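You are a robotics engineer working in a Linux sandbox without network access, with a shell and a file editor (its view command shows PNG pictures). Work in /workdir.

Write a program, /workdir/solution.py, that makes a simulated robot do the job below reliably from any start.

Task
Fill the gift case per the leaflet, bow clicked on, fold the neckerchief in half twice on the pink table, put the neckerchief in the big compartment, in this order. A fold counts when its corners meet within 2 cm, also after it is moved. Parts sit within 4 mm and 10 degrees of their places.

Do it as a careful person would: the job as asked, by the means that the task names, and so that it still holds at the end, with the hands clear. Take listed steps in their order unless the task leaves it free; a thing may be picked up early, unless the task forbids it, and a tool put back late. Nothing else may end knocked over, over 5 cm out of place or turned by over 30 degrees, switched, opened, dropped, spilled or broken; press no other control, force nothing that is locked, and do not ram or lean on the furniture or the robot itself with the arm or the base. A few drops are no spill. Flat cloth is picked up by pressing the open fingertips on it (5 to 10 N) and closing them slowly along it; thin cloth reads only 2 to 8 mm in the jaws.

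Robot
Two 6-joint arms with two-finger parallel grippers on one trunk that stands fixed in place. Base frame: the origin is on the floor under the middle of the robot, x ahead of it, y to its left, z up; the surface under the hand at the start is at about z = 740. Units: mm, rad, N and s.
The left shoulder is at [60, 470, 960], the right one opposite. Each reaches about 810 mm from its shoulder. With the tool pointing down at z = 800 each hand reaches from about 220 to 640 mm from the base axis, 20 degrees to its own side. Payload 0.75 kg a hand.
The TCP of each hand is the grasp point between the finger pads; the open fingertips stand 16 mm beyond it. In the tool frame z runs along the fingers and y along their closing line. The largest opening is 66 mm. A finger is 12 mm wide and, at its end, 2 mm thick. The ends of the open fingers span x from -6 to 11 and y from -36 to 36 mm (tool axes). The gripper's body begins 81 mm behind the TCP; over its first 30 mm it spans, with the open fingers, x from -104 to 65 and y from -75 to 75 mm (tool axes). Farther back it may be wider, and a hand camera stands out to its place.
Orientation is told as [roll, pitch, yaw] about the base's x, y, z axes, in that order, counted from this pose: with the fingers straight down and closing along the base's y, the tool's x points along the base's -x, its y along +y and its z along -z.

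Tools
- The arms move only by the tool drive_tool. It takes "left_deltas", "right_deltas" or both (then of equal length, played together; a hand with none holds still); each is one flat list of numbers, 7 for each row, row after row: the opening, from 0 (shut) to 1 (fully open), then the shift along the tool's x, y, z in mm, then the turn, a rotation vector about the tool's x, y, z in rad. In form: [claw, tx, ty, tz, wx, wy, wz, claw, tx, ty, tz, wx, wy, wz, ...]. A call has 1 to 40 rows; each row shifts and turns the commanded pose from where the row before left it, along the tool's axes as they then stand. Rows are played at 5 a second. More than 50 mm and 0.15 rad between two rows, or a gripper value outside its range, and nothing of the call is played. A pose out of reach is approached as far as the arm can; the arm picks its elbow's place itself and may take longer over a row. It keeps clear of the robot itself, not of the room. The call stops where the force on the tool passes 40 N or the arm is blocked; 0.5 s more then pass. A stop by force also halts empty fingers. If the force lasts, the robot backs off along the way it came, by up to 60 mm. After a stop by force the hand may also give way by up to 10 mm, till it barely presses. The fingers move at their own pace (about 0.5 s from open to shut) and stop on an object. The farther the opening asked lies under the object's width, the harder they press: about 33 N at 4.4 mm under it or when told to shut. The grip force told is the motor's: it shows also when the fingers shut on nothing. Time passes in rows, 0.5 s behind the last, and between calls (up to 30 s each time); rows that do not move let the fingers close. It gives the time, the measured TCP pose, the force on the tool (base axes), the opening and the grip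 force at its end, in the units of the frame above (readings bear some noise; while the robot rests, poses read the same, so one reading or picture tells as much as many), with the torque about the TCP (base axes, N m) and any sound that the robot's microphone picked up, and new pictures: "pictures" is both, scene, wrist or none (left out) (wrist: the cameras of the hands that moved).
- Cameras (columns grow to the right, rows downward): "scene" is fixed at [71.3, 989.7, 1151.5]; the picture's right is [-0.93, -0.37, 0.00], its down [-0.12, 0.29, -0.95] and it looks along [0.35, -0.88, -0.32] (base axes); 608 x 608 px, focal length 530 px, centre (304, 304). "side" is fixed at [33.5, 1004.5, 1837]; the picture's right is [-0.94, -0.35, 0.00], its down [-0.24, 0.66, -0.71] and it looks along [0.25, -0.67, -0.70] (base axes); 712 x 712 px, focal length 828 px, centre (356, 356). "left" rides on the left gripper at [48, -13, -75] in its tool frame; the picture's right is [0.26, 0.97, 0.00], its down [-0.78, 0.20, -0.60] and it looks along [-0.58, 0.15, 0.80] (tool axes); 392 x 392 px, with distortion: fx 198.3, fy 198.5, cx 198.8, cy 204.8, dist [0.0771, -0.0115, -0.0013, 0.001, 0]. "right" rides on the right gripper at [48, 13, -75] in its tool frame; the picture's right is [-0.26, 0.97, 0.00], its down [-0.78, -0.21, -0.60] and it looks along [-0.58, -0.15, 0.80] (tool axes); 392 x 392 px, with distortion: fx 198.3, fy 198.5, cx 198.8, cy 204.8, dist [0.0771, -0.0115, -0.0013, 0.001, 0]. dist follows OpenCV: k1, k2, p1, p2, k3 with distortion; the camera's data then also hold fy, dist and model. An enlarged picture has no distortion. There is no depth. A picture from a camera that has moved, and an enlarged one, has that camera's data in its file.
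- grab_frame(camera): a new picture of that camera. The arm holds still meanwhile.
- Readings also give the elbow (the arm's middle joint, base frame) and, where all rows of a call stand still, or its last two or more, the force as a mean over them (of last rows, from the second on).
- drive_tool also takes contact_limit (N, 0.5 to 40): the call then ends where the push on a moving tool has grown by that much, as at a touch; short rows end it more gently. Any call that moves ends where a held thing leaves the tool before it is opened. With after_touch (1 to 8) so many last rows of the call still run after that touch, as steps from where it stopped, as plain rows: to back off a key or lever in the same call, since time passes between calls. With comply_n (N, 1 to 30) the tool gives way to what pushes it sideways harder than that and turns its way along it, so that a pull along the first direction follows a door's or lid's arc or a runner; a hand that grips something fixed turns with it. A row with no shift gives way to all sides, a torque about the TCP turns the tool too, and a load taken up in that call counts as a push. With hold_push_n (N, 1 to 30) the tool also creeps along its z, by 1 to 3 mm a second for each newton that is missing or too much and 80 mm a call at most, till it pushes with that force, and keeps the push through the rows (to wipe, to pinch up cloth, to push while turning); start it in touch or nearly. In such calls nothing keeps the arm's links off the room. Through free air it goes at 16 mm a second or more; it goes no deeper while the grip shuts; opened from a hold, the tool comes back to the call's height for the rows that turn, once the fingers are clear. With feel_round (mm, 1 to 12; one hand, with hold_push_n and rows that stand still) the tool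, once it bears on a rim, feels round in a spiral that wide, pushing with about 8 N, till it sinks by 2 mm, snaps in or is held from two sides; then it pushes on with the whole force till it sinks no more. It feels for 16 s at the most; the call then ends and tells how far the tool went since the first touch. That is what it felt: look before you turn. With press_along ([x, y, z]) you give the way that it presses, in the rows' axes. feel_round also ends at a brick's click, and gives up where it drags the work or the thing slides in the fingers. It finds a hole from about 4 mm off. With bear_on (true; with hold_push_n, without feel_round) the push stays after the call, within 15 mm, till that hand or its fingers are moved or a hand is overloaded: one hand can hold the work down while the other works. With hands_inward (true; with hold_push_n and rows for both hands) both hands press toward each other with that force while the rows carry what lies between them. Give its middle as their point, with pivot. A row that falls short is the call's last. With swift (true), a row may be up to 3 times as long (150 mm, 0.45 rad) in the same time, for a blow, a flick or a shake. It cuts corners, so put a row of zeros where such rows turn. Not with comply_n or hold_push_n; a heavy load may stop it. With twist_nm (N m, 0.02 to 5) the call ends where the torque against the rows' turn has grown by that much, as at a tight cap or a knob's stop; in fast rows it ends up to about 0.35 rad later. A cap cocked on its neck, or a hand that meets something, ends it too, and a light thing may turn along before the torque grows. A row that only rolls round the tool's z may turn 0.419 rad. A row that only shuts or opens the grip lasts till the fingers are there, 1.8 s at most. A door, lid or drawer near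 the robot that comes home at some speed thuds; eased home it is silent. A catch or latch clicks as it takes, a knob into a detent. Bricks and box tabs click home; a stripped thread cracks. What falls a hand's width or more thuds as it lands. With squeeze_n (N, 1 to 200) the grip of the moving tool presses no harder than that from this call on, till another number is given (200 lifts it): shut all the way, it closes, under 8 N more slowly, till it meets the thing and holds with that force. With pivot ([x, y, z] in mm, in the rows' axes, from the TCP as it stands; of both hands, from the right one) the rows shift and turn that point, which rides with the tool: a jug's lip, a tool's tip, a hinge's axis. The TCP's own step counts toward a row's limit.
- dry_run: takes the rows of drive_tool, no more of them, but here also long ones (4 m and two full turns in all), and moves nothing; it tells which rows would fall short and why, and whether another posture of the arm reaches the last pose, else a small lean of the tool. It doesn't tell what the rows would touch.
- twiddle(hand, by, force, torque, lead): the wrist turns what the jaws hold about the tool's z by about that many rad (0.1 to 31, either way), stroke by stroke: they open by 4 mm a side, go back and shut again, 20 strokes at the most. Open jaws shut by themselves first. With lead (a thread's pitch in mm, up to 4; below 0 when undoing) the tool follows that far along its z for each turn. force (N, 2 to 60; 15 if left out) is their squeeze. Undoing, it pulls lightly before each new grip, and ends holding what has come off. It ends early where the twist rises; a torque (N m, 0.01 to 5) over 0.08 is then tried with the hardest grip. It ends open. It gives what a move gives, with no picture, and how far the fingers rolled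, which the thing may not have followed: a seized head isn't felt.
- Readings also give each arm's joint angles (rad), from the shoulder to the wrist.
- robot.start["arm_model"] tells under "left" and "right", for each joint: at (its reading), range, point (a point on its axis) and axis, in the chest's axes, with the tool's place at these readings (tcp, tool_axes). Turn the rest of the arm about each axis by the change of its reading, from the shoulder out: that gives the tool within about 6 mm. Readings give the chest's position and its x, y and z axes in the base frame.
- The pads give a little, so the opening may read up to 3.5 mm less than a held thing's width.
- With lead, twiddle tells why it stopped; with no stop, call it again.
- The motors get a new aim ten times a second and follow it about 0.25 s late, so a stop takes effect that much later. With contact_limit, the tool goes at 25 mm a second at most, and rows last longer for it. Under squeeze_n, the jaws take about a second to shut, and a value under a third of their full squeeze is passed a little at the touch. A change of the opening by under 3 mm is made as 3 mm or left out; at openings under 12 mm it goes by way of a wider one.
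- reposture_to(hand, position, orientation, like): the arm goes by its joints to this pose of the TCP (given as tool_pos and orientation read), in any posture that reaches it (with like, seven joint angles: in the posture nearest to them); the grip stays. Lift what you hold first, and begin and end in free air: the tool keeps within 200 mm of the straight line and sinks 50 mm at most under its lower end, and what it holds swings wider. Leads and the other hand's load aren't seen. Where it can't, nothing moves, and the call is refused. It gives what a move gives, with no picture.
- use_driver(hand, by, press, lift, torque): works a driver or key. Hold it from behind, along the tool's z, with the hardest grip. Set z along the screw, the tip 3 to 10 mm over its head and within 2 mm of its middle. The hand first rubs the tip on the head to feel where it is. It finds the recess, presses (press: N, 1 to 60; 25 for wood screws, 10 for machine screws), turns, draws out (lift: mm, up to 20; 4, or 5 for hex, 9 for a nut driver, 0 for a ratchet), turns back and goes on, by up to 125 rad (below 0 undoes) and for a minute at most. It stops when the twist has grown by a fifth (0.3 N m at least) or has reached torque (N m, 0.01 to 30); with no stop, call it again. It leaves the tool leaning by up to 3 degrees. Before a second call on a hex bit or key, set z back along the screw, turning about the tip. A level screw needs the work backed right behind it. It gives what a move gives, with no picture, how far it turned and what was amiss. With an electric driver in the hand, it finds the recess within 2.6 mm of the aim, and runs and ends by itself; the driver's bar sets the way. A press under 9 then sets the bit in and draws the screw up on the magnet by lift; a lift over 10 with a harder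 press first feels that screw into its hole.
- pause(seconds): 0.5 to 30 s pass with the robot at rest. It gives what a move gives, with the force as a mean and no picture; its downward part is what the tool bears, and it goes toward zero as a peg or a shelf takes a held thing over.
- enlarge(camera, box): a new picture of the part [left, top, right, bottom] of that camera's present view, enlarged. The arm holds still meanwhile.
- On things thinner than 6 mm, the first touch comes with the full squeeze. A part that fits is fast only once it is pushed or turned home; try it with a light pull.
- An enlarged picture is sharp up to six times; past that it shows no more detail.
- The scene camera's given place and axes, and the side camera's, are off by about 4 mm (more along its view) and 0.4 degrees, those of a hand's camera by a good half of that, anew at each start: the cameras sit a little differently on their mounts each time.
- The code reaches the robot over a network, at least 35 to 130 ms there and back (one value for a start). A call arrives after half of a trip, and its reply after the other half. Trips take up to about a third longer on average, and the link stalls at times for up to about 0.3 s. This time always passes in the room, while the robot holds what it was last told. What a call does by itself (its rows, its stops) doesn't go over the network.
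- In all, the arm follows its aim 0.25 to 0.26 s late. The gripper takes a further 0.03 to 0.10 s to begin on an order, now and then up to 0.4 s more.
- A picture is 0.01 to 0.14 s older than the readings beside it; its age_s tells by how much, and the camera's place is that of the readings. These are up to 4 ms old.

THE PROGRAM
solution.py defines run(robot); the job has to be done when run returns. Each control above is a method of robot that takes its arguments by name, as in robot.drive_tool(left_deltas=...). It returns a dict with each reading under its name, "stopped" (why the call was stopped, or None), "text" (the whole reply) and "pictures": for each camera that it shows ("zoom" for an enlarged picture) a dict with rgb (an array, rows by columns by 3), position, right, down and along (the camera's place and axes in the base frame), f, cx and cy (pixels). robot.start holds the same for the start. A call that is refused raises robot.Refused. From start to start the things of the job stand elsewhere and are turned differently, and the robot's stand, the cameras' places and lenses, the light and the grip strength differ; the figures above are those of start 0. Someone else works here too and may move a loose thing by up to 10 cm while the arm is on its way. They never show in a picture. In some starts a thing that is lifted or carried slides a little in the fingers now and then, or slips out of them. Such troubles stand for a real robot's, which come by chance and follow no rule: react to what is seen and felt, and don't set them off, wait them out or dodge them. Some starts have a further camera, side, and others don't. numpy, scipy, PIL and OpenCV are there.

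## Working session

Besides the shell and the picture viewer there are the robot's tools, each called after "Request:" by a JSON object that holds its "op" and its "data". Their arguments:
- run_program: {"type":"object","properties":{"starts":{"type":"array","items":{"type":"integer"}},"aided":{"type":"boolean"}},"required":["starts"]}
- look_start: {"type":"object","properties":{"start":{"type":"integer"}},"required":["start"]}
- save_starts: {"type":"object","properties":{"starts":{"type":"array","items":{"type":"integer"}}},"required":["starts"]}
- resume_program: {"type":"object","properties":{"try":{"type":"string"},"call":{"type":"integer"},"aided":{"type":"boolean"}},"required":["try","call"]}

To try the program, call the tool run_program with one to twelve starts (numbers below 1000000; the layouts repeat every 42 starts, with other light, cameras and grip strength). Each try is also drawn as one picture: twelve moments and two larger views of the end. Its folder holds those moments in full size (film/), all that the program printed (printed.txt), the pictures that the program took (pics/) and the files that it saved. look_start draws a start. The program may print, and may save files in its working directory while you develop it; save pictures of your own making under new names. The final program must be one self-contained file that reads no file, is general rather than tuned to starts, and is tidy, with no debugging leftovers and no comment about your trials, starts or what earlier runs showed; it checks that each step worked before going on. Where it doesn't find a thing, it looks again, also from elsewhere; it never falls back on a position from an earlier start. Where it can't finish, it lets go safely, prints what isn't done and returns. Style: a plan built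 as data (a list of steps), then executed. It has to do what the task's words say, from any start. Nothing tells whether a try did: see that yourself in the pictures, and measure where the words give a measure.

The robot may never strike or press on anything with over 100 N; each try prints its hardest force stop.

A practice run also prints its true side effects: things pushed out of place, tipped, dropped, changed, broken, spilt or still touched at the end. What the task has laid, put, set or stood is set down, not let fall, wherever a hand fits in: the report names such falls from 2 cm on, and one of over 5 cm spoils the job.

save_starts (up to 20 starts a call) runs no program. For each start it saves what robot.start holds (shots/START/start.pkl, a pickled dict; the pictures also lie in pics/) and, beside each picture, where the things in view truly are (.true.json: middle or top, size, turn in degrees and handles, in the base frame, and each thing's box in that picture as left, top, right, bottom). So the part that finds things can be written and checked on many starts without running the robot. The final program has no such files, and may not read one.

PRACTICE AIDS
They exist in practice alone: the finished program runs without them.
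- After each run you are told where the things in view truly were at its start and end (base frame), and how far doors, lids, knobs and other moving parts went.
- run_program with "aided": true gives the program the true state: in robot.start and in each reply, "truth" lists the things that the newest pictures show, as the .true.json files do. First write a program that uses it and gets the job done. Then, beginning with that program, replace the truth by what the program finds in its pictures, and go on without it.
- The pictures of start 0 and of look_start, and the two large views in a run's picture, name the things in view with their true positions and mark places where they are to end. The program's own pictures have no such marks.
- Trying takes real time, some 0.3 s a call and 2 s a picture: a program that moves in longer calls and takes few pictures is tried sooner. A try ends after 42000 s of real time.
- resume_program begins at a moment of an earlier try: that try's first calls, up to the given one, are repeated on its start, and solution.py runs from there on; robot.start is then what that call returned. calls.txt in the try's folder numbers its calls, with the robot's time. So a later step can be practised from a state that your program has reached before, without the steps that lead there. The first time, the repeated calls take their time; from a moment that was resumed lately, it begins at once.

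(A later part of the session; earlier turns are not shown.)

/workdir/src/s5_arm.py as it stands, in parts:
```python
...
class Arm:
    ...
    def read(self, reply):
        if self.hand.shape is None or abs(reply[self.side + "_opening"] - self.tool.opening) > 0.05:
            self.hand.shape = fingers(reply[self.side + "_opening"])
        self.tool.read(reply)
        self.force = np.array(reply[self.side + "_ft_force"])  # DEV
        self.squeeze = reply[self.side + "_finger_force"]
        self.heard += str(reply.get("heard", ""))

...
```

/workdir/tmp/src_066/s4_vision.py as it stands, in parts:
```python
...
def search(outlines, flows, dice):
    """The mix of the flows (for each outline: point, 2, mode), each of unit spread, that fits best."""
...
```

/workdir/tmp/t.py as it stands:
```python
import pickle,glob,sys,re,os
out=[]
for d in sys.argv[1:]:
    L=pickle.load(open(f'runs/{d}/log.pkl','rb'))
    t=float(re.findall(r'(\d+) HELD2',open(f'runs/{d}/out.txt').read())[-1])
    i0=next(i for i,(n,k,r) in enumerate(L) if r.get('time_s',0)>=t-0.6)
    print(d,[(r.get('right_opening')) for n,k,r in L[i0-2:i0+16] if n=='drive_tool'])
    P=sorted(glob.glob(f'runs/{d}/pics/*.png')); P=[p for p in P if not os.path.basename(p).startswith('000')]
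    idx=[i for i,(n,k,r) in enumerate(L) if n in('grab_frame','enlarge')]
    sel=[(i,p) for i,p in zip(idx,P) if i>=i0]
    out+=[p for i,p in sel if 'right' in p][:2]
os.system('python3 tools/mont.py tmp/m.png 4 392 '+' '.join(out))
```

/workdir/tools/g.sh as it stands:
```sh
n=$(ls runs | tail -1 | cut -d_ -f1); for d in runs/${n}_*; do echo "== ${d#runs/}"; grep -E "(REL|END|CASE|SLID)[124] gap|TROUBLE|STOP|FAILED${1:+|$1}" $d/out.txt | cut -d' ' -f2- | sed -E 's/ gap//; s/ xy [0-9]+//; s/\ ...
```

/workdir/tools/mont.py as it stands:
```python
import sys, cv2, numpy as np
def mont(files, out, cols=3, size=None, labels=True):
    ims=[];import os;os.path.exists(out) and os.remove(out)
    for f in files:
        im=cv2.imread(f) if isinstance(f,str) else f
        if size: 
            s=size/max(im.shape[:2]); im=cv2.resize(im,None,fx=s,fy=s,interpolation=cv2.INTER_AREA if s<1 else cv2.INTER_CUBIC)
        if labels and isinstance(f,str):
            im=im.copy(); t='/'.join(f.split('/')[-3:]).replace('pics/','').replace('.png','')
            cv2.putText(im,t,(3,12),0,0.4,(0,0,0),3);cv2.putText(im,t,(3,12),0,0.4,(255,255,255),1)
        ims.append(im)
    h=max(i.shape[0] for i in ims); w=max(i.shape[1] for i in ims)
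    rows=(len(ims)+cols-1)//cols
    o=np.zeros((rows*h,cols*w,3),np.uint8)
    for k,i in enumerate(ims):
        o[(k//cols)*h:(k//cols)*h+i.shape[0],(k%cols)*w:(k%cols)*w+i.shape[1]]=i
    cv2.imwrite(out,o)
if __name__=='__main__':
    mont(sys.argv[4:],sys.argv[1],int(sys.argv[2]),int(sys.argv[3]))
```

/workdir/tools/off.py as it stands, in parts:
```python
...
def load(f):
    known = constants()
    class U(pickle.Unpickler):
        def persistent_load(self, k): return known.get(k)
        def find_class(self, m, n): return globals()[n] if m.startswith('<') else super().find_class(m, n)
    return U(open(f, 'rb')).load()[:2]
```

Request:
{"op": "run_program", "data": {"starts": [20,21,22,23,24,26], "aided": true}}

```text
start 20: the program ran to its end; ended at 425 s after 234 calls; force stops 0; side effects: none; picture: runs/081_start20/film.png
truly, at the start (base frame, mm): long divider middle [415.0, 202.0, 765.0], turned 0.0 degrees; short divider middle [285.0, 333.0, 765.0], turned -90.0 degrees; short divider middle [285.0, 297.0, 765.0], turned -90.0 degrees; short divider middle [285.0, 261.0, 765.0], turned -90.0 degrees; greeting card middle [285.0, 369.0, 767.0], turned 0.0 degrees; soap box middle [561.0, 194.0, 779.0], turned -171.0 degrees; rose water bottle middle [462.0, 304.0, 785.0], turned 156.0 degrees; amber oil bottle middle [530.0, 323.0, 785.0], turned -127.0 degrees; incense box middle [375.0, 356.0, 779.0], turned 113.0 degrees; red bow middle [551.0, 477.0, 752.0], turned 33.0 degrees; neckerchief middle [440.0, -288.0, 740.0], its own corners [[225.0, -181.0, 740.0], [333.0, -503.0, 740.0], [655.0, -395.0, 740.0], [547.0, -73.0, 740.0]], 100% lying open; pink table top [580.0, -70.0, 740.0], turned -90.0 degrees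; big compartment top [447.0, 45.0, 746.0], turned -90.0 degrees; gift case middle [415.0, 45.0, 765.0], turned -90.0 degrees; gift case leaflet middle [766.0, 148.0, 873.0], turned -79.0 degrees
truly, at the end (base frame, mm): long divider middle [415.0, 202.0, 765.0], turned 0.0 degrees; short divider middle [285.0, 333.0, 765.0], turned -90.0 degrees; short divider middle [285.0, 297.0, 765.0], turned -90.0 degrees; short divider middle [285.0, 261.0, 765.0], turned -90.0 degrees; greeting card middle [285.0, 369.0, 767.0], turned 0.0 degrees; soap box middle [561.0, 194.0, 779.0], turned -171.0 degrees; rose water bottle middle [462.0, 304.0, 785.0], turned 156.0 degrees; amber oil bottle middle [530.0, 323.0, 785.0], turned -127.0 degrees; incense box middle [375.0, 356.0, 779.0], turned 113.0 degrees; red bow middle [551.0, 477.0, 752.0], turned 33.0 degrees; neckerchief middle [420.0, 65.0, 749.0], its own corners [[355.0, 0.0, 748.0], [362.0, -6.0, 758.0], [357.0, -1.0, 749.0], [359.0, 1.0, 746.0]], 21% lying open; pink table top [580.0, -70.0, 740.0], turned -90.0 degrees; big compartment top [428.0, 68.0, 746.0], turned -90.0 degrees; gift case middle [396.0, 68.0, 765.0], turned -90.0 degrees; gift case leaflet middle [766.0, 148.0, 873.0], turned -79.0 degrees

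start 21: the program ran to its end; ended at 407 s after 220 calls; force stops 0; side effects: none; picture: runs/081_start21/film.png
truly, at the start (base frame, mm): long divider middle [330.0, 277.0, 759.0], turned 5.0 degrees; short divider middle [285.0, 383.0, 765.0], turned -90.0 degrees; short divider middle [285.0, 347.0, 765.0], turned -90.0 degrees; short divider middle [285.0, 311.0, 765.0], turned -90.0 degrees; greeting card middle [285.0, 419.0, 767.0], turned 0.0 degrees; soap box middle [527.0, 305.0, 779.0], turned -95.0 degrees; rose water bottle middle [595.0, 329.0, 785.0], turned 92.0 degrees; amber oil bottle middle [574.0, 458.0, 785.0], turned -176.0 degrees; incense box middle [556.0, 392.0, 779.0], turned 60.0 degrees; red bow middle [470.0, 395.0, 752.0], turned -157.0 degrees; neckerchief middle [376.0, -246.0, 740.0], its own corners [[205.0, -77.0, 740.0], [207.0, -417.0, 740.0], [547.0, -415.0, 740.0], [545.0, -75.0, 740.0]], 100% lying open; pink table top [580.0, -20.0, 740.0], turned -90.0 degrees; big compartment top [447.0, 95.0, 746.0], turned -90.0 degrees; gift case middle [415.0, 95.0, 765.0], turned -90.0 degrees
truly, at the end (base frame, mm): long divider middle [330.0, 277.0, 759.0], turned 5.0 degrees; short divider middle [285.0, 383.0, 765.0], turned -90.0 degrees; short divider middle [285.0, 347.0, 765.0], turned -90.0 degrees; short divider middle [285.0, 311.0, 765.0], turned -90.0 degrees; greeting card middle [285.0, 419.0, 767.0], turned 0.0 degrees; soap box middle [527.0, 305.0, 779.0], turned -95.0 degrees; rose water bottle middle [595.0, 329.0, 785.0], turned 92.0 degrees; amber oil bottle middle [574.0, 458.0, 785.0], turned -176.0 degrees; incense box middle [556.0, 392.0, 779.0], turned 60.0 degrees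; red bow middle [470.0, 395.0, 752.0], turned -157.0 degrees; neckerchief middle [443.0, 83.0, 750.0], its own corners [[391.0, 8.0, 746.0], [389.0, 14.0, 756.0], [384.0, 17.0, 748.0], [393.0, 8.0, 746.0]], 20% lying open; pink table top [580.0, -20.0, 740.0], turned -90.0 degrees; big compartment top [447.0, 95.0, 746.0], turned -90.0 degrees; gift case middle [415.0, 95.0, 765.0], turned -90.0 degrees; gift case leaflet middle [790.0, 73.0, 873.0], turned -79.0 degrees

start 22: the program ran to its end; ended at 425 s after 237 calls; force stops 0; side effects: none; picture: runs/081_start22/film.png
truly, at the start (base frame, mm): long divider middle [415.0, 202.0, 765.0], turned 0.0 degrees; short divider middle [285.0, 333.0, 765.0], turned -90.0 degrees; short divider middle [285.0, 297.0, 765.0], turned -90.0 degrees; short divider middle [285.0, 261.0, 765.0], turned -90.0 degrees; greeting card middle [285.0, 369.0, 767.0], turned 0.0 degrees; soap box middle [602.0, 103.0, 779.0], turned 173.0 degrees; rose water bottle middle [471.0, 330.0, 785.0], turned -171.0 degrees; amber oil bottle middle [723.0, 257.0, 785.0], turned 48.0 degrees; incense box middle [383.0, 275.0, 779.0], turned -15.0 degrees; red bow middle [586.0, 363.0, 752.0], turned -71.0 degrees; neckerchief middle [386.0, -344.0, 740.0], its own corners [[219.0, -171.0, 740.0], [213.0, -511.0, 740.0], [553.0, -517.0, 740.0], [559.0, -177.0, 740.0]], 100% lying open; pink table top [580.0, -70.0, 740.0], turned -90.0 degrees; big compartment top [447.0, 45.0, 746.0], turned -90.0 degrees; gift case middle [415.0, 45.0, 765.0], turned -90.0 degrees
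truly, at the end (base frame, mm): long divider middle [415.0, 202.0, 765.0], turned 0.0 degrees; short divider middle [285.0, 333.0, 765.0], turned -90.0 degrees; short divider middle [285.0, 297.0, 765.0], turned -90.0 degrees; short divider middle [285.0, 261.0, 765.0], turned -90.0 degrees; greeting card middle [285.0, 369.0, 767.0], turned 0.0 degrees; soap box middle [602.0, 103.0, 779.0], turned 173.0 degrees; rose water bottle middle [471.0, 330.0, 785.0], turned -171.0 degrees; amber oil bottle middle [723.0, 257.0, 785.0], turned 48.0 degrees; incense box middle [383.0, 275.0, 779.0], turned -15.0 degrees; red bow middle [586.0, 363.0, 752.0], turned -71.0 degrees; neckerchief middle [421.0, 67.0, 749.0], its own corners [[360.0, -2.0, 747.0], [363.0, -3.0, 758.0], [354.0, 10.0, 750.0], [359.0, 0.0, 746.0]], 20% lying open; pink table top [580.0, -70.0, 740.0], turned -90.0 degrees; big compartment top [428.0, 66.0, 746.0], turned -90.0 degrees; gift case middle [396.0, 66.0, 765.0], turned -90.0 degrees

start 23: the program ran to its end; ended at 492 s after 272 calls; force stops 0; side effects: none; picture: runs/081_start23/film.png
truly, at the start (base frame, mm): long divider middle [415.0, 202.0, 765.0], turned 0.0 degrees; short divider middle [285.0, 333.0, 765.0], turned -90.0 degrees; short divider middle [285.0, 297.0, 765.0], turned -90.0 degrees; short divider middle [285.0, 261.0, 765.0], turned -90.0 degrees; greeting card middle [285.0, 369.0, 767.0], turned 0.0 degrees; soap box middle [519.0, 256.0, 779.0], turned 65.0 degrees; rose water bottle middle [562.0, 458.0, 785.0], turned 149.0 degrees; amber oil bottle middle [474.0, 414.0, 785.0], turned -39.0 degrees; incense box middle [657.0, 367.0, 779.0], turned -83.0 degrees; red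 bow middle [612.0, 234.0, 752.0], turned -30.0 degrees; neckerchief middle [404.0, -264.0, 740.0], its own corners [[224.0, -104.0, 740.0], [244.0, -444.0, 740.0], [584.0, -424.0, 740.0], [564.0, -84.0, 740.0]], 100% lying open; pink table top [580.0, -70.0, 740.0], turned -90.0 degrees; big compartment top [447.0, 45.0, 746.0], turned -90.0 degrees; gift case middle [415.0, 45.0, 765.0], turned -90.0 degrees
truly, at the end (base frame, mm): long divider middle [415.0, 202.0, 765.0], turned 0.0 degrees; short divider middle [285.0, 333.0, 765.0], turned -90.0 degrees; short divider middle [285.0, 297.0, 765.0], turned -90.0 degrees; short divider middle [285.0, 261.0, 765.0], turned -90.0 degrees; greeting card middle [285.0, 369.0, 767.0], turned 0.0 degrees; soap box middle [519.0, 256.0, 779.0], turned 65.0 degrees; rose water bottle middle [562.0, 458.0, 785.0], turned 149.0 degrees; amber oil bottle middle [474.0, 414.0, 785.0], turned -39.0 degrees; incense box middle [657.0, 367.0, 779.0], turned -83.0 degrees; red bow middle [612.0, 234.0, 752.0], turned -30.0 degrees; neckerchief middle [424.0, 64.0, 751.0], its own corners [[352.0, 17.0, 751.0], [364.0, 3.0, 756.0], [352.0, 8.0, 754.0], [349.0, 16.0, 746.0]], 20% lying open; pink table top [580.0, -70.0, 740.0], turned -90.0 degrees; big compartment top [428.0, 65.0, 746.0], turned -90.0 degrees; gift case middle [396.0, 65.0, 765.0], turned -90.0 degrees

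start 24: the program ran to its end; ended at 419 s after 235 calls; force stops 0; side effects: none; picture: runs/081_start24/film.png
truly, at the start (base frame, mm): long divider middle [415.0, 202.0, 765.0], turned 0.0 degrees; short divider middle [285.0, 333.0, 765.0], turned -90.0 degrees; short divider middle [285.0, 297.0, 765.0], turned -90.0 degrees; short divider middle [285.0, 261.0, 765.0], turned -90.0 degrees; greeting card middle [285.0, 369.0, 767.0], turned 0.0 degrees; soap box middle [395.0, 351.0, 779.0], turned 15.0 degrees; rose water bottle middle [413.0, 474.0, 785.0], turned -83.0 degrees; amber oil bottle middle [534.0, 253.0, 785.0], turned -98.0 degrees; incense box middle [346.0, 426.0, 779.0], turned 64.0 degrees; red bow middle [621.0, 177.0, 752.0], turned -45.0 degrees; neckerchief middle [447.0, -300.0, 740.0], its own corners [[230.0, -196.0, 740.0], [343.0, -517.0, 740.0], [664.0, -404.0, 740.0], [551.0, -83.0, 740.0]], 100% lying open; pink table top [580.0, -70.0, 740.0], turned -90.0 degrees; big compartment top [447.0, 45.0, 746.0], turned -90.0 degrees; gift case middle [415.0, 45.0, 765.0], turned -90.0 degrees; gift case leaflet middle [772.0, -15.0, 873.0], turned -89.0 degrees
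truly, at the end (base frame, mm): long divider middle [415.0, 202.0, 765.0], turned 0.0 degrees; short divider middle [285.0, 333.0, 765.0], turned -90.0 degrees; short divider middle [285.0, 297.0, 765.0], turned -90.0 degrees; short divider middle [285.0, 261.0, 765.0], turned -90.0 degrees; greeting card middle [285.0, 369.0, 767.0], turned 0.0 degrees; soap box middle [395.0, 351.0, 779.0], turned 15.0 degrees; rose water bottle middle [413.0, 474.0, 785.0], turned -83.0 degrees; amber oil bottle middle [534.0, 253.0, 785.0], turned -98.0 degrees; incense box middle [346.0, 426.0, 779.0], turned 64.0 degrees; red bow middle [621.0, 177.0, 752.0], turned -45.0 degrees; neckerchief middle [420.0, 69.0, 749.0], its own corners [[357.0, 1.0, 746.0], [359.0, 5.0, 760.0], [352.0, 11.0, 748.0], [358.0, 6.0, 746.0]], 20% lying open; pink table top [580.0, -70.0, 740.0], turned -90.0 degrees; big compartment top [429.0, 66.0, 746.0], turned -90.0 degrees; gift case middle [397.0, 65.0, 765.0], turned -90.0 degrees

start 26: the program ran to its end; ended at 432 s after 229 calls; force stops 0; side effects: none; picture: runs/081_start26/film.png
truly, at the start (base frame, mm): long divider middle [415.0, 202.0, 765.0], turned 0.0 degrees; short divider middle [285.0, 333.0, 765.0], turned -90.0 degrees; short divider middle [285.0, 297.0, 765.0], turned -90.0 degrees; short divider middle [285.0, 261.0, 765.0], turned -90.0 degrees; greeting card middle [285.0, 369.0, 767.0], turned 0.0 degrees; soap box middle [487.0, 357.0, 779.0], turned -92.0 degrees; rose water bottle middle [421.0, 292.0, 785.0], turned -76.0 degrees; amber oil bottle middle [359.0, 388.0, 785.0], turned -124.0 degrees; incense box middle [532.0, 261.0, 779.0], turned 137.0 degrees; red bow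 middle [610.0, 222.0, 752.0], turned 19.0 degrees; neckerchief middle [417.0, -299.0, 740.0], its own corners [[243.0, -133.0, 740.0], [251.0, -473.0, 740.0], [591.0, -465.0, 740.0], [583.0, -125.0, 740.0]], 100% lying open; pink table top [580.0, -70.0, 740.0], turned -90.0 degrees; big compartment top [447.0, 45.0, 746.0], turned -90.0 degrees; gift case middle [415.0, 45.0, 765.0], turned -90.0 degrees
truly, at the end (base frame, mm): long divider middle [415.0, 202.0, 765.0], turned 0.0 degrees; short divider middle [285.0, 333.0, 765.0], turned -90.0 degrees; short divider middle [285.0, 297.0, 765.0], turned -90.0 degrees; short divider middle [285.0, 261.0, 765.0], turned -90.0 degrees; greeting card middle [285.0, 369.0, 767.0], turned 0.0 degrees; soap box middle [487.0, 357.0, 779.0], turned -92.0 degrees; rose water bottle middle [421.0, 292.0, 785.0], turned -76.0 degrees; amber oil bottle middle [359.0, 388.0, 785.0], turned -124.0 degrees; incense box middle [532.0, 261.0, 779.0], turned 137.0 degrees; red bow middle [610.0, 222.0, 752.0], turned 19.0 degrees; neckerchief middle [430.0, 67.0, 750.0], its own corners [[362.0, 6.0, 747.0], [374.0, 2.0, 754.0], [364.0, 11.0, 752.0], [367.0, 6.0, 746.0]], 20% lying open; pink table top [580.0, -70.0, 740.0], turned -90.0 degrees; big compartment top [427.0, 67.0, 746.0], turned -90.0 degrees; gift case middle [395.0, 67.0, 765.0], turned -90.0 degrees
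```

```bash
cd /workdir && sh tools/g.sh 'HELD2|AT210_2'
```

```text
== 081_start20
REL1 11 2,-6,3 4,7,7 -1,-5 11 0.49
HELD2 -3,-12,0 -2,-18,0 
AT210_2 -4,-14,-1 -2,-18,-1 
REL2 13 1,-2,2 -1,4,12 -2,0,4 -8,-3 22 0.23
END4 15 1,-1,2 7,6,12 0,0,4 -11,-2 22 0.23
INCASE4 14 1,-4,2 7,3,12 2,-2,3 68,-64 33 0.21
== 081_start21
REL1 14 1,-4,6 -2,5,13 -2,-5 13 0.48
HELD2 -5,-14,1 -4,-21,-2 
AT210_2 -7,-17,0 -3,-21,-2 
REL2 17 -1,-1,0 -13,0,10 -16,-6,3 -1,0 34 0.23
END4 15 -1,0,0 -7,1,10 -14,-5,4 -2,3 34 0.23
INCASE4 13 0,-2,0 -6,-4,10 -9,-9,2 88,-50 40 0.20
== 081_start22
REL1 6 0,-3,1 2,5,4 1,-7 8 0.49
HELD2 -6,-16,1 -1,-23,1 
AT210_2 -7,-19,1 -1,-23,0 
REL2 18 2,2,0 -12,1,11 -12,-3,6 -1,-3 19 0.23
END4 19 1,2,0 2,6,12 -12,-4,5 -4,-1 19 0.23
INCASE4 18 2,1,1 3,4,12 -10,-5,4 67,-64 27 0.20
== 081_start23
STOP 'stopped in row 6 (right hand): the held thing left the tool; the commanded pose is n
TROUBLE the arm was stopped
REL1 14 -5,-12,5 -4,1,5 -3,-5 18 0.49
HELD2 -12,-12,1 -12,-25,7 
AT210_2 -9,-12,-1 -14,-21,8 
REL2 23 -3,6,4 -8,17,13 0,10,9 -7,-14 26 0.24
END4 20 -3,5,2 8,15,11 -3,8,14 -14,-12 25 0.24
INCASE4 22 -1,3,5 13,15,10 8,3,8 52,-79 37 0.20
== 081_start24
REL1 7 0,1,4 4,5,1 1,-6 8 0.48
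HELD2 -7,-19,2 -2,-19,2 
AT210_2 -6,-18,1 -1,-19,1 
REL2 20 5,1,0 -10,-2,13 -11,-5,4 -4,-1 21 0.23
END4 17 4,1,0 -1,2,14 -10,-5,2 -8,1 21 0.23
INCASE4 15 5,-1,0 1,1,14 -5,-6,2 60,-67 28 0.20
== 081_start26
REL1 9 2,-4,1 3,4,7 -1,-5 11 0.50
HELD2 -8,-14,1 -2,-21,2 
AT210_2 -9,-15,0 -1,-21,0 
REL2 15 0,-2,1 3,7,13 -2,-3,9 -5,-2 18 0.24
END4 14 1,-2,1 4,10,7 5,-1,11 -7,0 18 0.23
INCASE4 14 0,-5,1 4,7,8 -5,-3,6 62,-55 36 0.20
```

```bash
cd /workdir && grep -E "SEEN right|LAND2" runs/081_*/out.txt runs/080_*/out.txt | awk '/SEEN/&&/\],\[/{printf "%s ", $4} /LAND/{print substr($1,6,11), $7, $8}'; awk '$1>100 && $1<215' runs/081_start23/out.txt | grep -vE "settle|candidate" | cut -c1-100; python3 tmp/t.py 081_start23 080_start15 >/dev/null
```

```text
[[-8,-6,3],[-6,-3,0]] [[-10,-5,3],[-8,-2,0]] 081_start20 [[0,-2,5],[-15,6,15],[-14,1,14]] [-8,-3]
[[-4,-3,4],[-1,-1,0]] [[-2,-1,5],[-1,1,0]] 081_start21 [[-1,-2,2],[-24,0,15],[-22,-7,11]] [-1,0]
[[-2,-1,0],[-4,-3,0]] [[1,-2,0],[0,-4,0]] 081_start22 [[1,3,0],[-26,0,15],[-21,-4,13]] [0,-3]
[[-13,1,5],[-8,-6,0]] [[-12,1,5],[-8,-6,0]] 081_start23 [[-4,5,5],[-23,17,10],[-17,12,23]] [-7,-14]
[[1,-1,4],[-4,-2,0]] [[1,-1,4],[-3,-1,0]] 081_start24 [[5,1,0],[-21,-5,16],[-21,-4,10]] [-4,-1]
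[[-5,-5,1],[-4,-3,0]] [[-5,-4,1],[-5,-2,0]] 081_start26 [[0,-2,1],[-22,4,16],[-22,-3,15]] [-5,-2]
[[-10,-4,0],[-3,3,0]] [[-6,-4,0],[0,6,0]] 080_start11 [[-3,-13,0],[-36,-11,22],[-86,19,10]] [-1,6]
[[-13,-4,5],[-3,2,0]] [[-13,-2,7],[-4,5,0]] 080_start15 [[-10,-9,5],[-23,-14,23],[-22,-14,16]] [-4,5]
[[-11,-3,7],[-11,-5,0]] [[-6,-2,7],[-7,-5,0]] 080_start16 [[2,2,3],[-24,5,16],[-129,87,15]] [-6,-6]
[[-1,2,1],[-1,-3,0]] [[-1,2,1],[-2,-3,0]] 080_start19 [[1,6,0],[-30,2,20],[-26,-5,13]] [-2,-3]
[[-4,-2,2],[-1,0,0]] [[-7,2,13],[-2,-1,0]] 080_start3/ [[-3,-3,5],[-31,0,13],[-23,-5,14]] [-4,-1]
[[-5,-3,8],[-1,-5,0]] [[-4,-2,7],[0,-3,0]] 080_start7/ [[-4,-1,6],[-31,4,10],[-30,-4,10]] [-1,-4]
103 CORNER right [[-2,-1,0]]
110 CORNER left [[0,-1,0]]
117 touch right [1.  0.3 0.5] [-3.6 -2.5 -3.2] [-1.2 -0.8 17.3]
123 touch left [ 1.4 -1.   0.1] [ -6.   -1.6 -11. ] [ 1.6 -4.4 14.5]
125 STOP ['stopped in row 6 (right hand): the held thing left the tool; the commanded pose is now th
125 TROUBLE the arm was stopped
134 PLACE [ 286. -146.]
146 STAGE [-20.7  -0.7] 2.93
154 touch right [-0.5 -0.7  1.3] [4.2 2.1 4. ] [-0.9 -0.4  4.5]
160 STAGE [-3.8  4.7] 0.79
165 CORNER right [[-6,-1,0]]
172 CORNER left [[-5,-2,0]]
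179 touch right [-0.1  0.5  0.2] [-3.3 -1.1  0.6] [-0.7 -1.4 20.8]
185 touch left [-1.3 -0.2  0.1] [ 2.1 -8.9  0.8] [-0.1 -2.7 11.2]
190 TEST ['r', 'l'] [2.0, 1.4]
190 HELD1 [[-6,-17,5]] [[-7,10,4]]
192 AT50_1 [[-6,-17,4]]
194 AT120_1 [[-6,-17,5]]
197 AT210_1 [[-6,-18,4]]
197 SEEN left [[-4,-1,0]]
197 SEEN right [[-5,-4,0]]
205 SEEN left [[-5,-1,0]]
205 SEEN right [[-5,-4,0]]
210 CHECKPOINT over1 130
```

View /workdir/tmp/m.png

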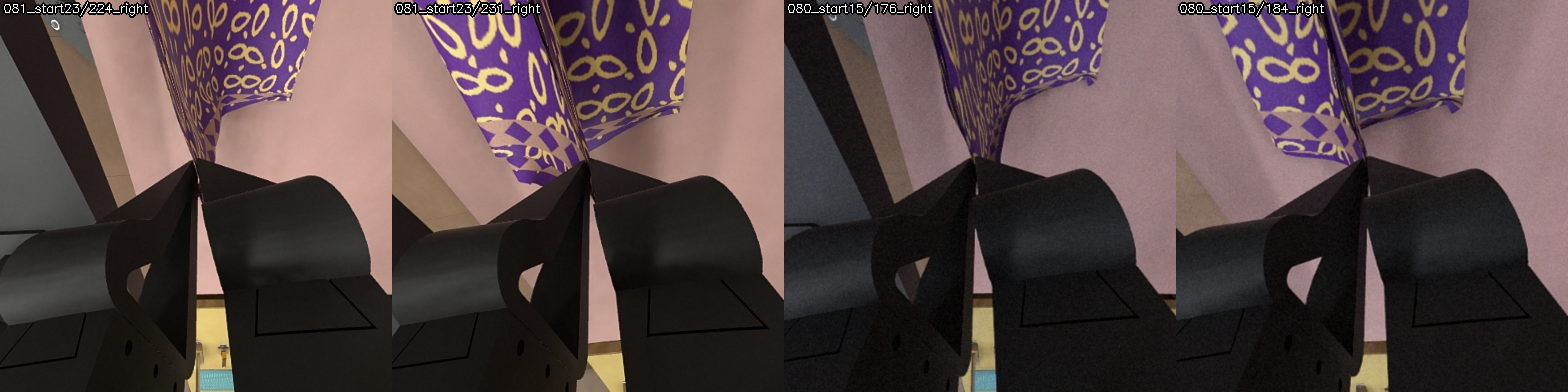

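```bash
cd /workdir && cat > tmp/t2.py <<'EOF'
import re,glob,json,pickle,numpy as np
for d in sorted(glob.glob('runs/0[678]*')):
    if int(d[5:8])<62: continue
    t=open(d+'/out.txt').read()
    m=re.search(r'(\d+) HELD2 (\[\[\S+\],\[\S+\]\])',t)
    if not m or 'LAND2' not in t: continue
    pre=t[:m.start()]
    c=re.findall(r'CORNER right (\S+)',pre)[-1]; to=re.findall(r'(\d+) touch right \[(.*?)\] \[(.*?)\] \[(.*?)\]',pre)[-1]
    L=pickle.load(open(d+'/log.pkl','rb'))
    g=[i for i,(n,k,r) in enumerate(L) if k.get('squeeze_n')==200 and 'right_deltas' in k and r['time_s']<=int(m[1])+1][-1]
    a,b=L[g-1][2],L[g][2]
    land=json.loads(re.findall(r'LAND2 gap \d+ (?:xy \d+ )?(\S+)',t)[0])[2]
    print(d[5:].replace('start',''),c,m[2],'dz',to[1].split()[2],'rx',to[2].split()[0],'F',to[3].split()[2],'rise %.1f'%(b['right_tool_pos'][2]-a['right_tool_pos'][2]),'F',b['right_ft_force'][2],'LOST'*(land[0]<-50))
EOF
python3 tmp/t2.py | tr -d '[' | sed 's/\],/ /g; s/\]\]/ |/g'
```

```text
Traceback (most recent call last):
  File "/workdir/tmp/t2.py", line 12, in <module>
    land=json.loads(re.findall(r'LAND2 gap \d+ (?:xy \d+ )?(\S+)',t)[0])[2]
                    ~~~~~~~~~~~~~~~~~~~~~~~~~~~~~~~~~~~~~~~~~~~~~~~~^^^
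IndexError: list index out of range
```

```bash
cd /workdir && ls && wc -l src/* && cat tools/b.sh && cat tmp/cloth.py && cat src/sb_cloth.py
```

```text
exp
pics
runs
shots
solution.py
src
start0
tmp
tools
   220 src/dev.py
   124 src/s1_geometry.py
   154 src/s2_shapes.py
   125 src/s3_belief.py
   324 src/s4_vision.py
   147 src/s5_arm.py
   124 src/s6_world.py
    92 src/s7_routes.py
   145 src/s8_parts.py
   301 src/s9_assembly.py
   107 src/sa_sight.py
   178 src/sb_cloth.py
   217 src/sc_folding.py
    55 src/sz_plan.py
  2313 total
# build dev solution with a main from stdin
rm -rf tmp/var; mkdir tmp/var; cat src/s*.py src/dev.py > solution.py; cat >> solution.py; echo 'run = devrun(main)' >> solution.py; python3 -c "exec(open('solution.py').read())"
def main(robot):
    DEV.update(draw=False, checkpoints=True, shots=False)
    globals()['TRIES'] = 2
    all_steps(robot, 12)


# ---------------------------------------------------------------------------------------------
# Sliding, pinching and carrying the cloth
# ---------------------------------------------------------------------------------------------

LEANS = np.arange(0, 0.9, 0.01)


def on_top(pose, height=0.0):
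    """The tool pose with its lowest fingertip at that height."""
    return raised(pose, height - apply(pose, FINGER_POINTS)[:, 2].min())


def press_on(arm, pose, force, thickness, level=TABLE_Z):
    """Sets the fingertips on cloth of that thickness; the touch tells how high the hand truly is."""
    arm.settle(raised(pose, 6), 1.5)
    arm.move(raised(pose, thickness - 1.2), step=3)
    arm.push(-force * UP)
    arm.tool.feel_height(arm.tip(), (on_top(arm.pose(), level + thickness) - arm.pose())[2, 3])
    note("touch", arm.side, (arm.pose() - pose)[:3, 3], turn_of(inv(pose) @ arm.pose()) * 1e3, arm.force)  # DEV


def room_round(world, pose, enough):
    """How far the cloth at that pose would be from the other things."""
    edges = apply(raised(pose, 2), surface_points(world.cloth.shape, 10))
    return min([enough] + [shape.distances(apply(inv(place), edges)).min() for shape, place in world.scene(world.cloth)[2:]])


def sliding_way(world, goal):
    """The cloth's poses on its way to the goal; it first backs off from what it would be pushed against."""
    start = world.cloth.pose()
    turns = [frame((-back, 0, 0)) @ start for back in (0, 20, 40, 60)]
    turn = best_of(turns, lambda turn: min(room_round(world, pose, 4) for pose in between(goal, turn, 8)), 4)
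    return [start] + line(start, turn, 6) + line(turn, goal, 6, 0.04)


def slide(world, arm, goal, spot=(0, 0, 0)):
    """Moves the cloth over what it lies on, with the open fingertips pressed on a spot of it."""
    way, room = sliding_way(world, goal), Room(world, arm, [world.cloth], parked=True)

    def cost(hand):
        poses = [pose @ hand for pose in way[::6] + [goal]]
        effort = sum(strain(arm, pose, 30) for pose in poses)
        return effort if effort < np.inf and min(map(room.arm_gap, poses)) > 10 else np.inf

    hand = min((on_top(hand_at(spot, yaw, lean)) for yaw in spins(8) for lean in (0, 0.3, -0.3, 0.6, -0.6)), key=cost)
    if cost(hand) == np.inf:
        raise Trouble("the neckerchief is out of reach")
    make_way(world, arm)
    arm.grip = FULL_OPENING
    travel(world, arm, within_reach(arm, raised(way[0] @ hand, 50)))
    press_on(arm, way[0] @ hand, 2, 0.7, goal[2, 3])
    arm.push(-2 * UP, [pose @ hand for pose in way[1:]])
    arm.move(within_reach(arm, raised(arm.pose(), 60)), step=12)
    world.cloth.put(None, goal, on_table(6, 0.08))


def smooth(world, arm, spot, tilt=0.018):
    """One fingertip holds the cloth down at the spot; the other, a little higher, strokes it out along the spot's x."""
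    hand, openings = frame(turn=(0, -tilt, 0)) @ hand_at((0, 0, 0), -QUARTER), np.linspace(7, 64, 15)
    path = [spot @ frame((opening / 2, 0, tilt * opening / 2)) @ hand for opening in openings]
    make_way(world, arm)
    arm.grip = openings[0]
    travel(world, arm, raised(path[0], 40))
    press_on(arm, path[0], 3, 2, spot[2, 3])
    arm.push(-3 * UP, path, openings)
    arm.move(raised(arm.pose(), 60))


def lay_ready(world, arm, goal, point, will_do=lambda: True):
    """Slides the cloth till a point of it, given in half lengths and widths, lies at the goal."""
    cloth = world.cloth
    for _ in range(5):
        look_at_cloth(world, arm)
        offset = frame(cloth.shape.high * (*point, 0))
        miss = inv(goal) @ cloth.pose() @ offset
        note("STAGE", miss[:2, 3], np.degrees(turn_of(miss)[2]))  # DEV
        if norm(miss[:2, 3]) < 10 and abs(turn_of(miss)[2]) < 0.08 and will_do():
            return
        slide(world, arm, goal @ inv(offset) @ yawed(-0.12 * turn_of(miss)[2]))  # it turns less than the hand
    raise Trouble("the neckerchief does not come to lie right")


def lean_into_reach(arm, pose):
    """The pose, leaned about its fingertips towards or away from the shoulder as little as it takes."""
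    tip = apply(pose, FINGERTIP)
    axis = unit(np.cross(tip - SHOULDERS[arm.side], UP))
    leans = sorted(np.r_[LEANS, -LEANS[1:25]], key=abs)
    return best_of((frame(tip, axis * lean) @ frame(-tip) @ pose for lean in leans), arm.leeway, 0.07)


def carry(goals, step=10.0, learn=0.0):
    """Takes the hands to their goals together, the fingertips in straight lines."""
    for _ in range(3):
        count, paths = max(len(line(arm.pose(), goal, step)) for arm, goal in goals.items()), {}
        for arm, goal in goals.items():
            tips = between(arm.pose() @ frame(FINGERTIP), goal @ frame(FINGERTIP), count)
            paths[arm] = [arm.tool.readings_at(lean_into_reach(arm, tip @ frame(-FINGERTIP))) for tip in tips]
        try:
            return drive(paths, {}, learn)
        except Slipped:
            note("CARRY STOP", [arm.tool.opening for arm in goals])  # DEV
            continue
    raise Trouble("the cloth keeps slipping")


class Pinch:
    """A hold on an edge of the cloth, at a frame whose x points inwards.  The hand is given in that frame."""
    OUTSIDE, FORCE = 7, 12

    def __init__(self, arm, edge, hand, opening, layers, creep=0.5):
        self.arm, self.edge, self.hand, self.opening, self.layers, self.creep = arm, edge, hand, opening, layers, creep

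    def spot(self, opening=0.0):
        """Where the middle between the fingers is while they close."""
        return self.edge @ frame((self.opening / 2 - self.OUTSIDE + self.creep * (self.opening - opening) / 2, 0, 0))

    def stroke(self, opening):
        """The hand tilts as it closes, so that the outer finger stays on the table and sweeps up all layers."""
        opening = max(opening, 8)
        tilt = min((1 + 0.5 * self.layers - 0.7 * opening / self.opening) / opening, 0.17)
        return on_top(self.spot(opening) @ frame(turn=(0, -tilt, 0)) @ self.hand, TABLE_Z + 0.2)

    def above(self, height):
        return raised(self.spot(self.opening) @ self.hand, height)


def holding(arm):
    return not arm.grip and arm.tool.opening > (0.5 if arm.squeeze > 1 else 1.3)


def gather(pinches):
    """Closes the fingers slowly along the table."""
    count, paths, grips = int(max(pinch.opening for pinch in pinches) / 3) + 1, {}, {}
    for pinch in pinches:
        arm, openings = pinch.arm, np.r_[np.linspace(pinch.opening, 0, count + 1)[1:], 0]
        grips[arm] = openings * (openings > 9)
        paths[arm] = [arm.bent(arm.tool.readings_at(pinch.stroke(gap)), -pinch.FORCE * UP) for gap in openings]
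    drive(paths, grips, squeeze_n=200)


def pick_up(pinches):
    """Pinches the cloth and lifts it a little."""
    for pinch in pinches:
        pinch.arm.grip = pinch.opening
        pinch.arm.move(pinch.above(28), step=15)
        press_on(pinch.arm, pinch.stroke(pinch.opening), pinch.FORCE, 0.2)
    gather(pinches)
    carry({pinch.arm: raised(pinch.spot() @ pinch.hand, 16) for pinch in pinches}, 5)
    for pinch in pinches:
        if not pinch.arm.in_step:
            pinch.arm.resync()
    note("TEST", [pinch.arm.side[0] for pinch in pinches], [pinch.arm.tool.opening for pinch in pinches])  # DEV


def release(arms, opening):
    """Lets the pleats go without spreading them, and draws the fingers off along their length."""
    for arm in arms:
        arm.grip = opening
    play({arm: [[opening / FULL_OPENING] + [0] * 6] * 2 for arm in arms})
    for length, step in ((25, 3), (85, 15)):
        carry({arm: arm.pose() @ frame((0, 0, -length)) for arm in arms}, step)


def put_cloth_down(world):
    """Lowers the hands that are shut on the cloth as far as there is room, and lets it go."""
    rooms = {arm: Room(world, arm, [world.cloth], parked=True) for arm in world.arms.values()
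             if not arm.grip and not arm.held}

    def has_room(arm, drop):
        pose = lean_into_reach(arm, raised(arm.pose(), -drop))
        return min(rooms[arm].gap(apply(pose, FINGER_POINTS)), rooms[arm].arm_gap(pose)) > 5

    if any(holding(arm) and arm.tool.opening < 8 for arm in rooms):
        drop = next(drop for drop in itertools.count(0, 5) if not all(has_room(arm, drop + 5) for arm in rooms))
        carry({arm: raised(arm.pose(), -drop) for arm in rooms})
        release(rooms, 16)
```

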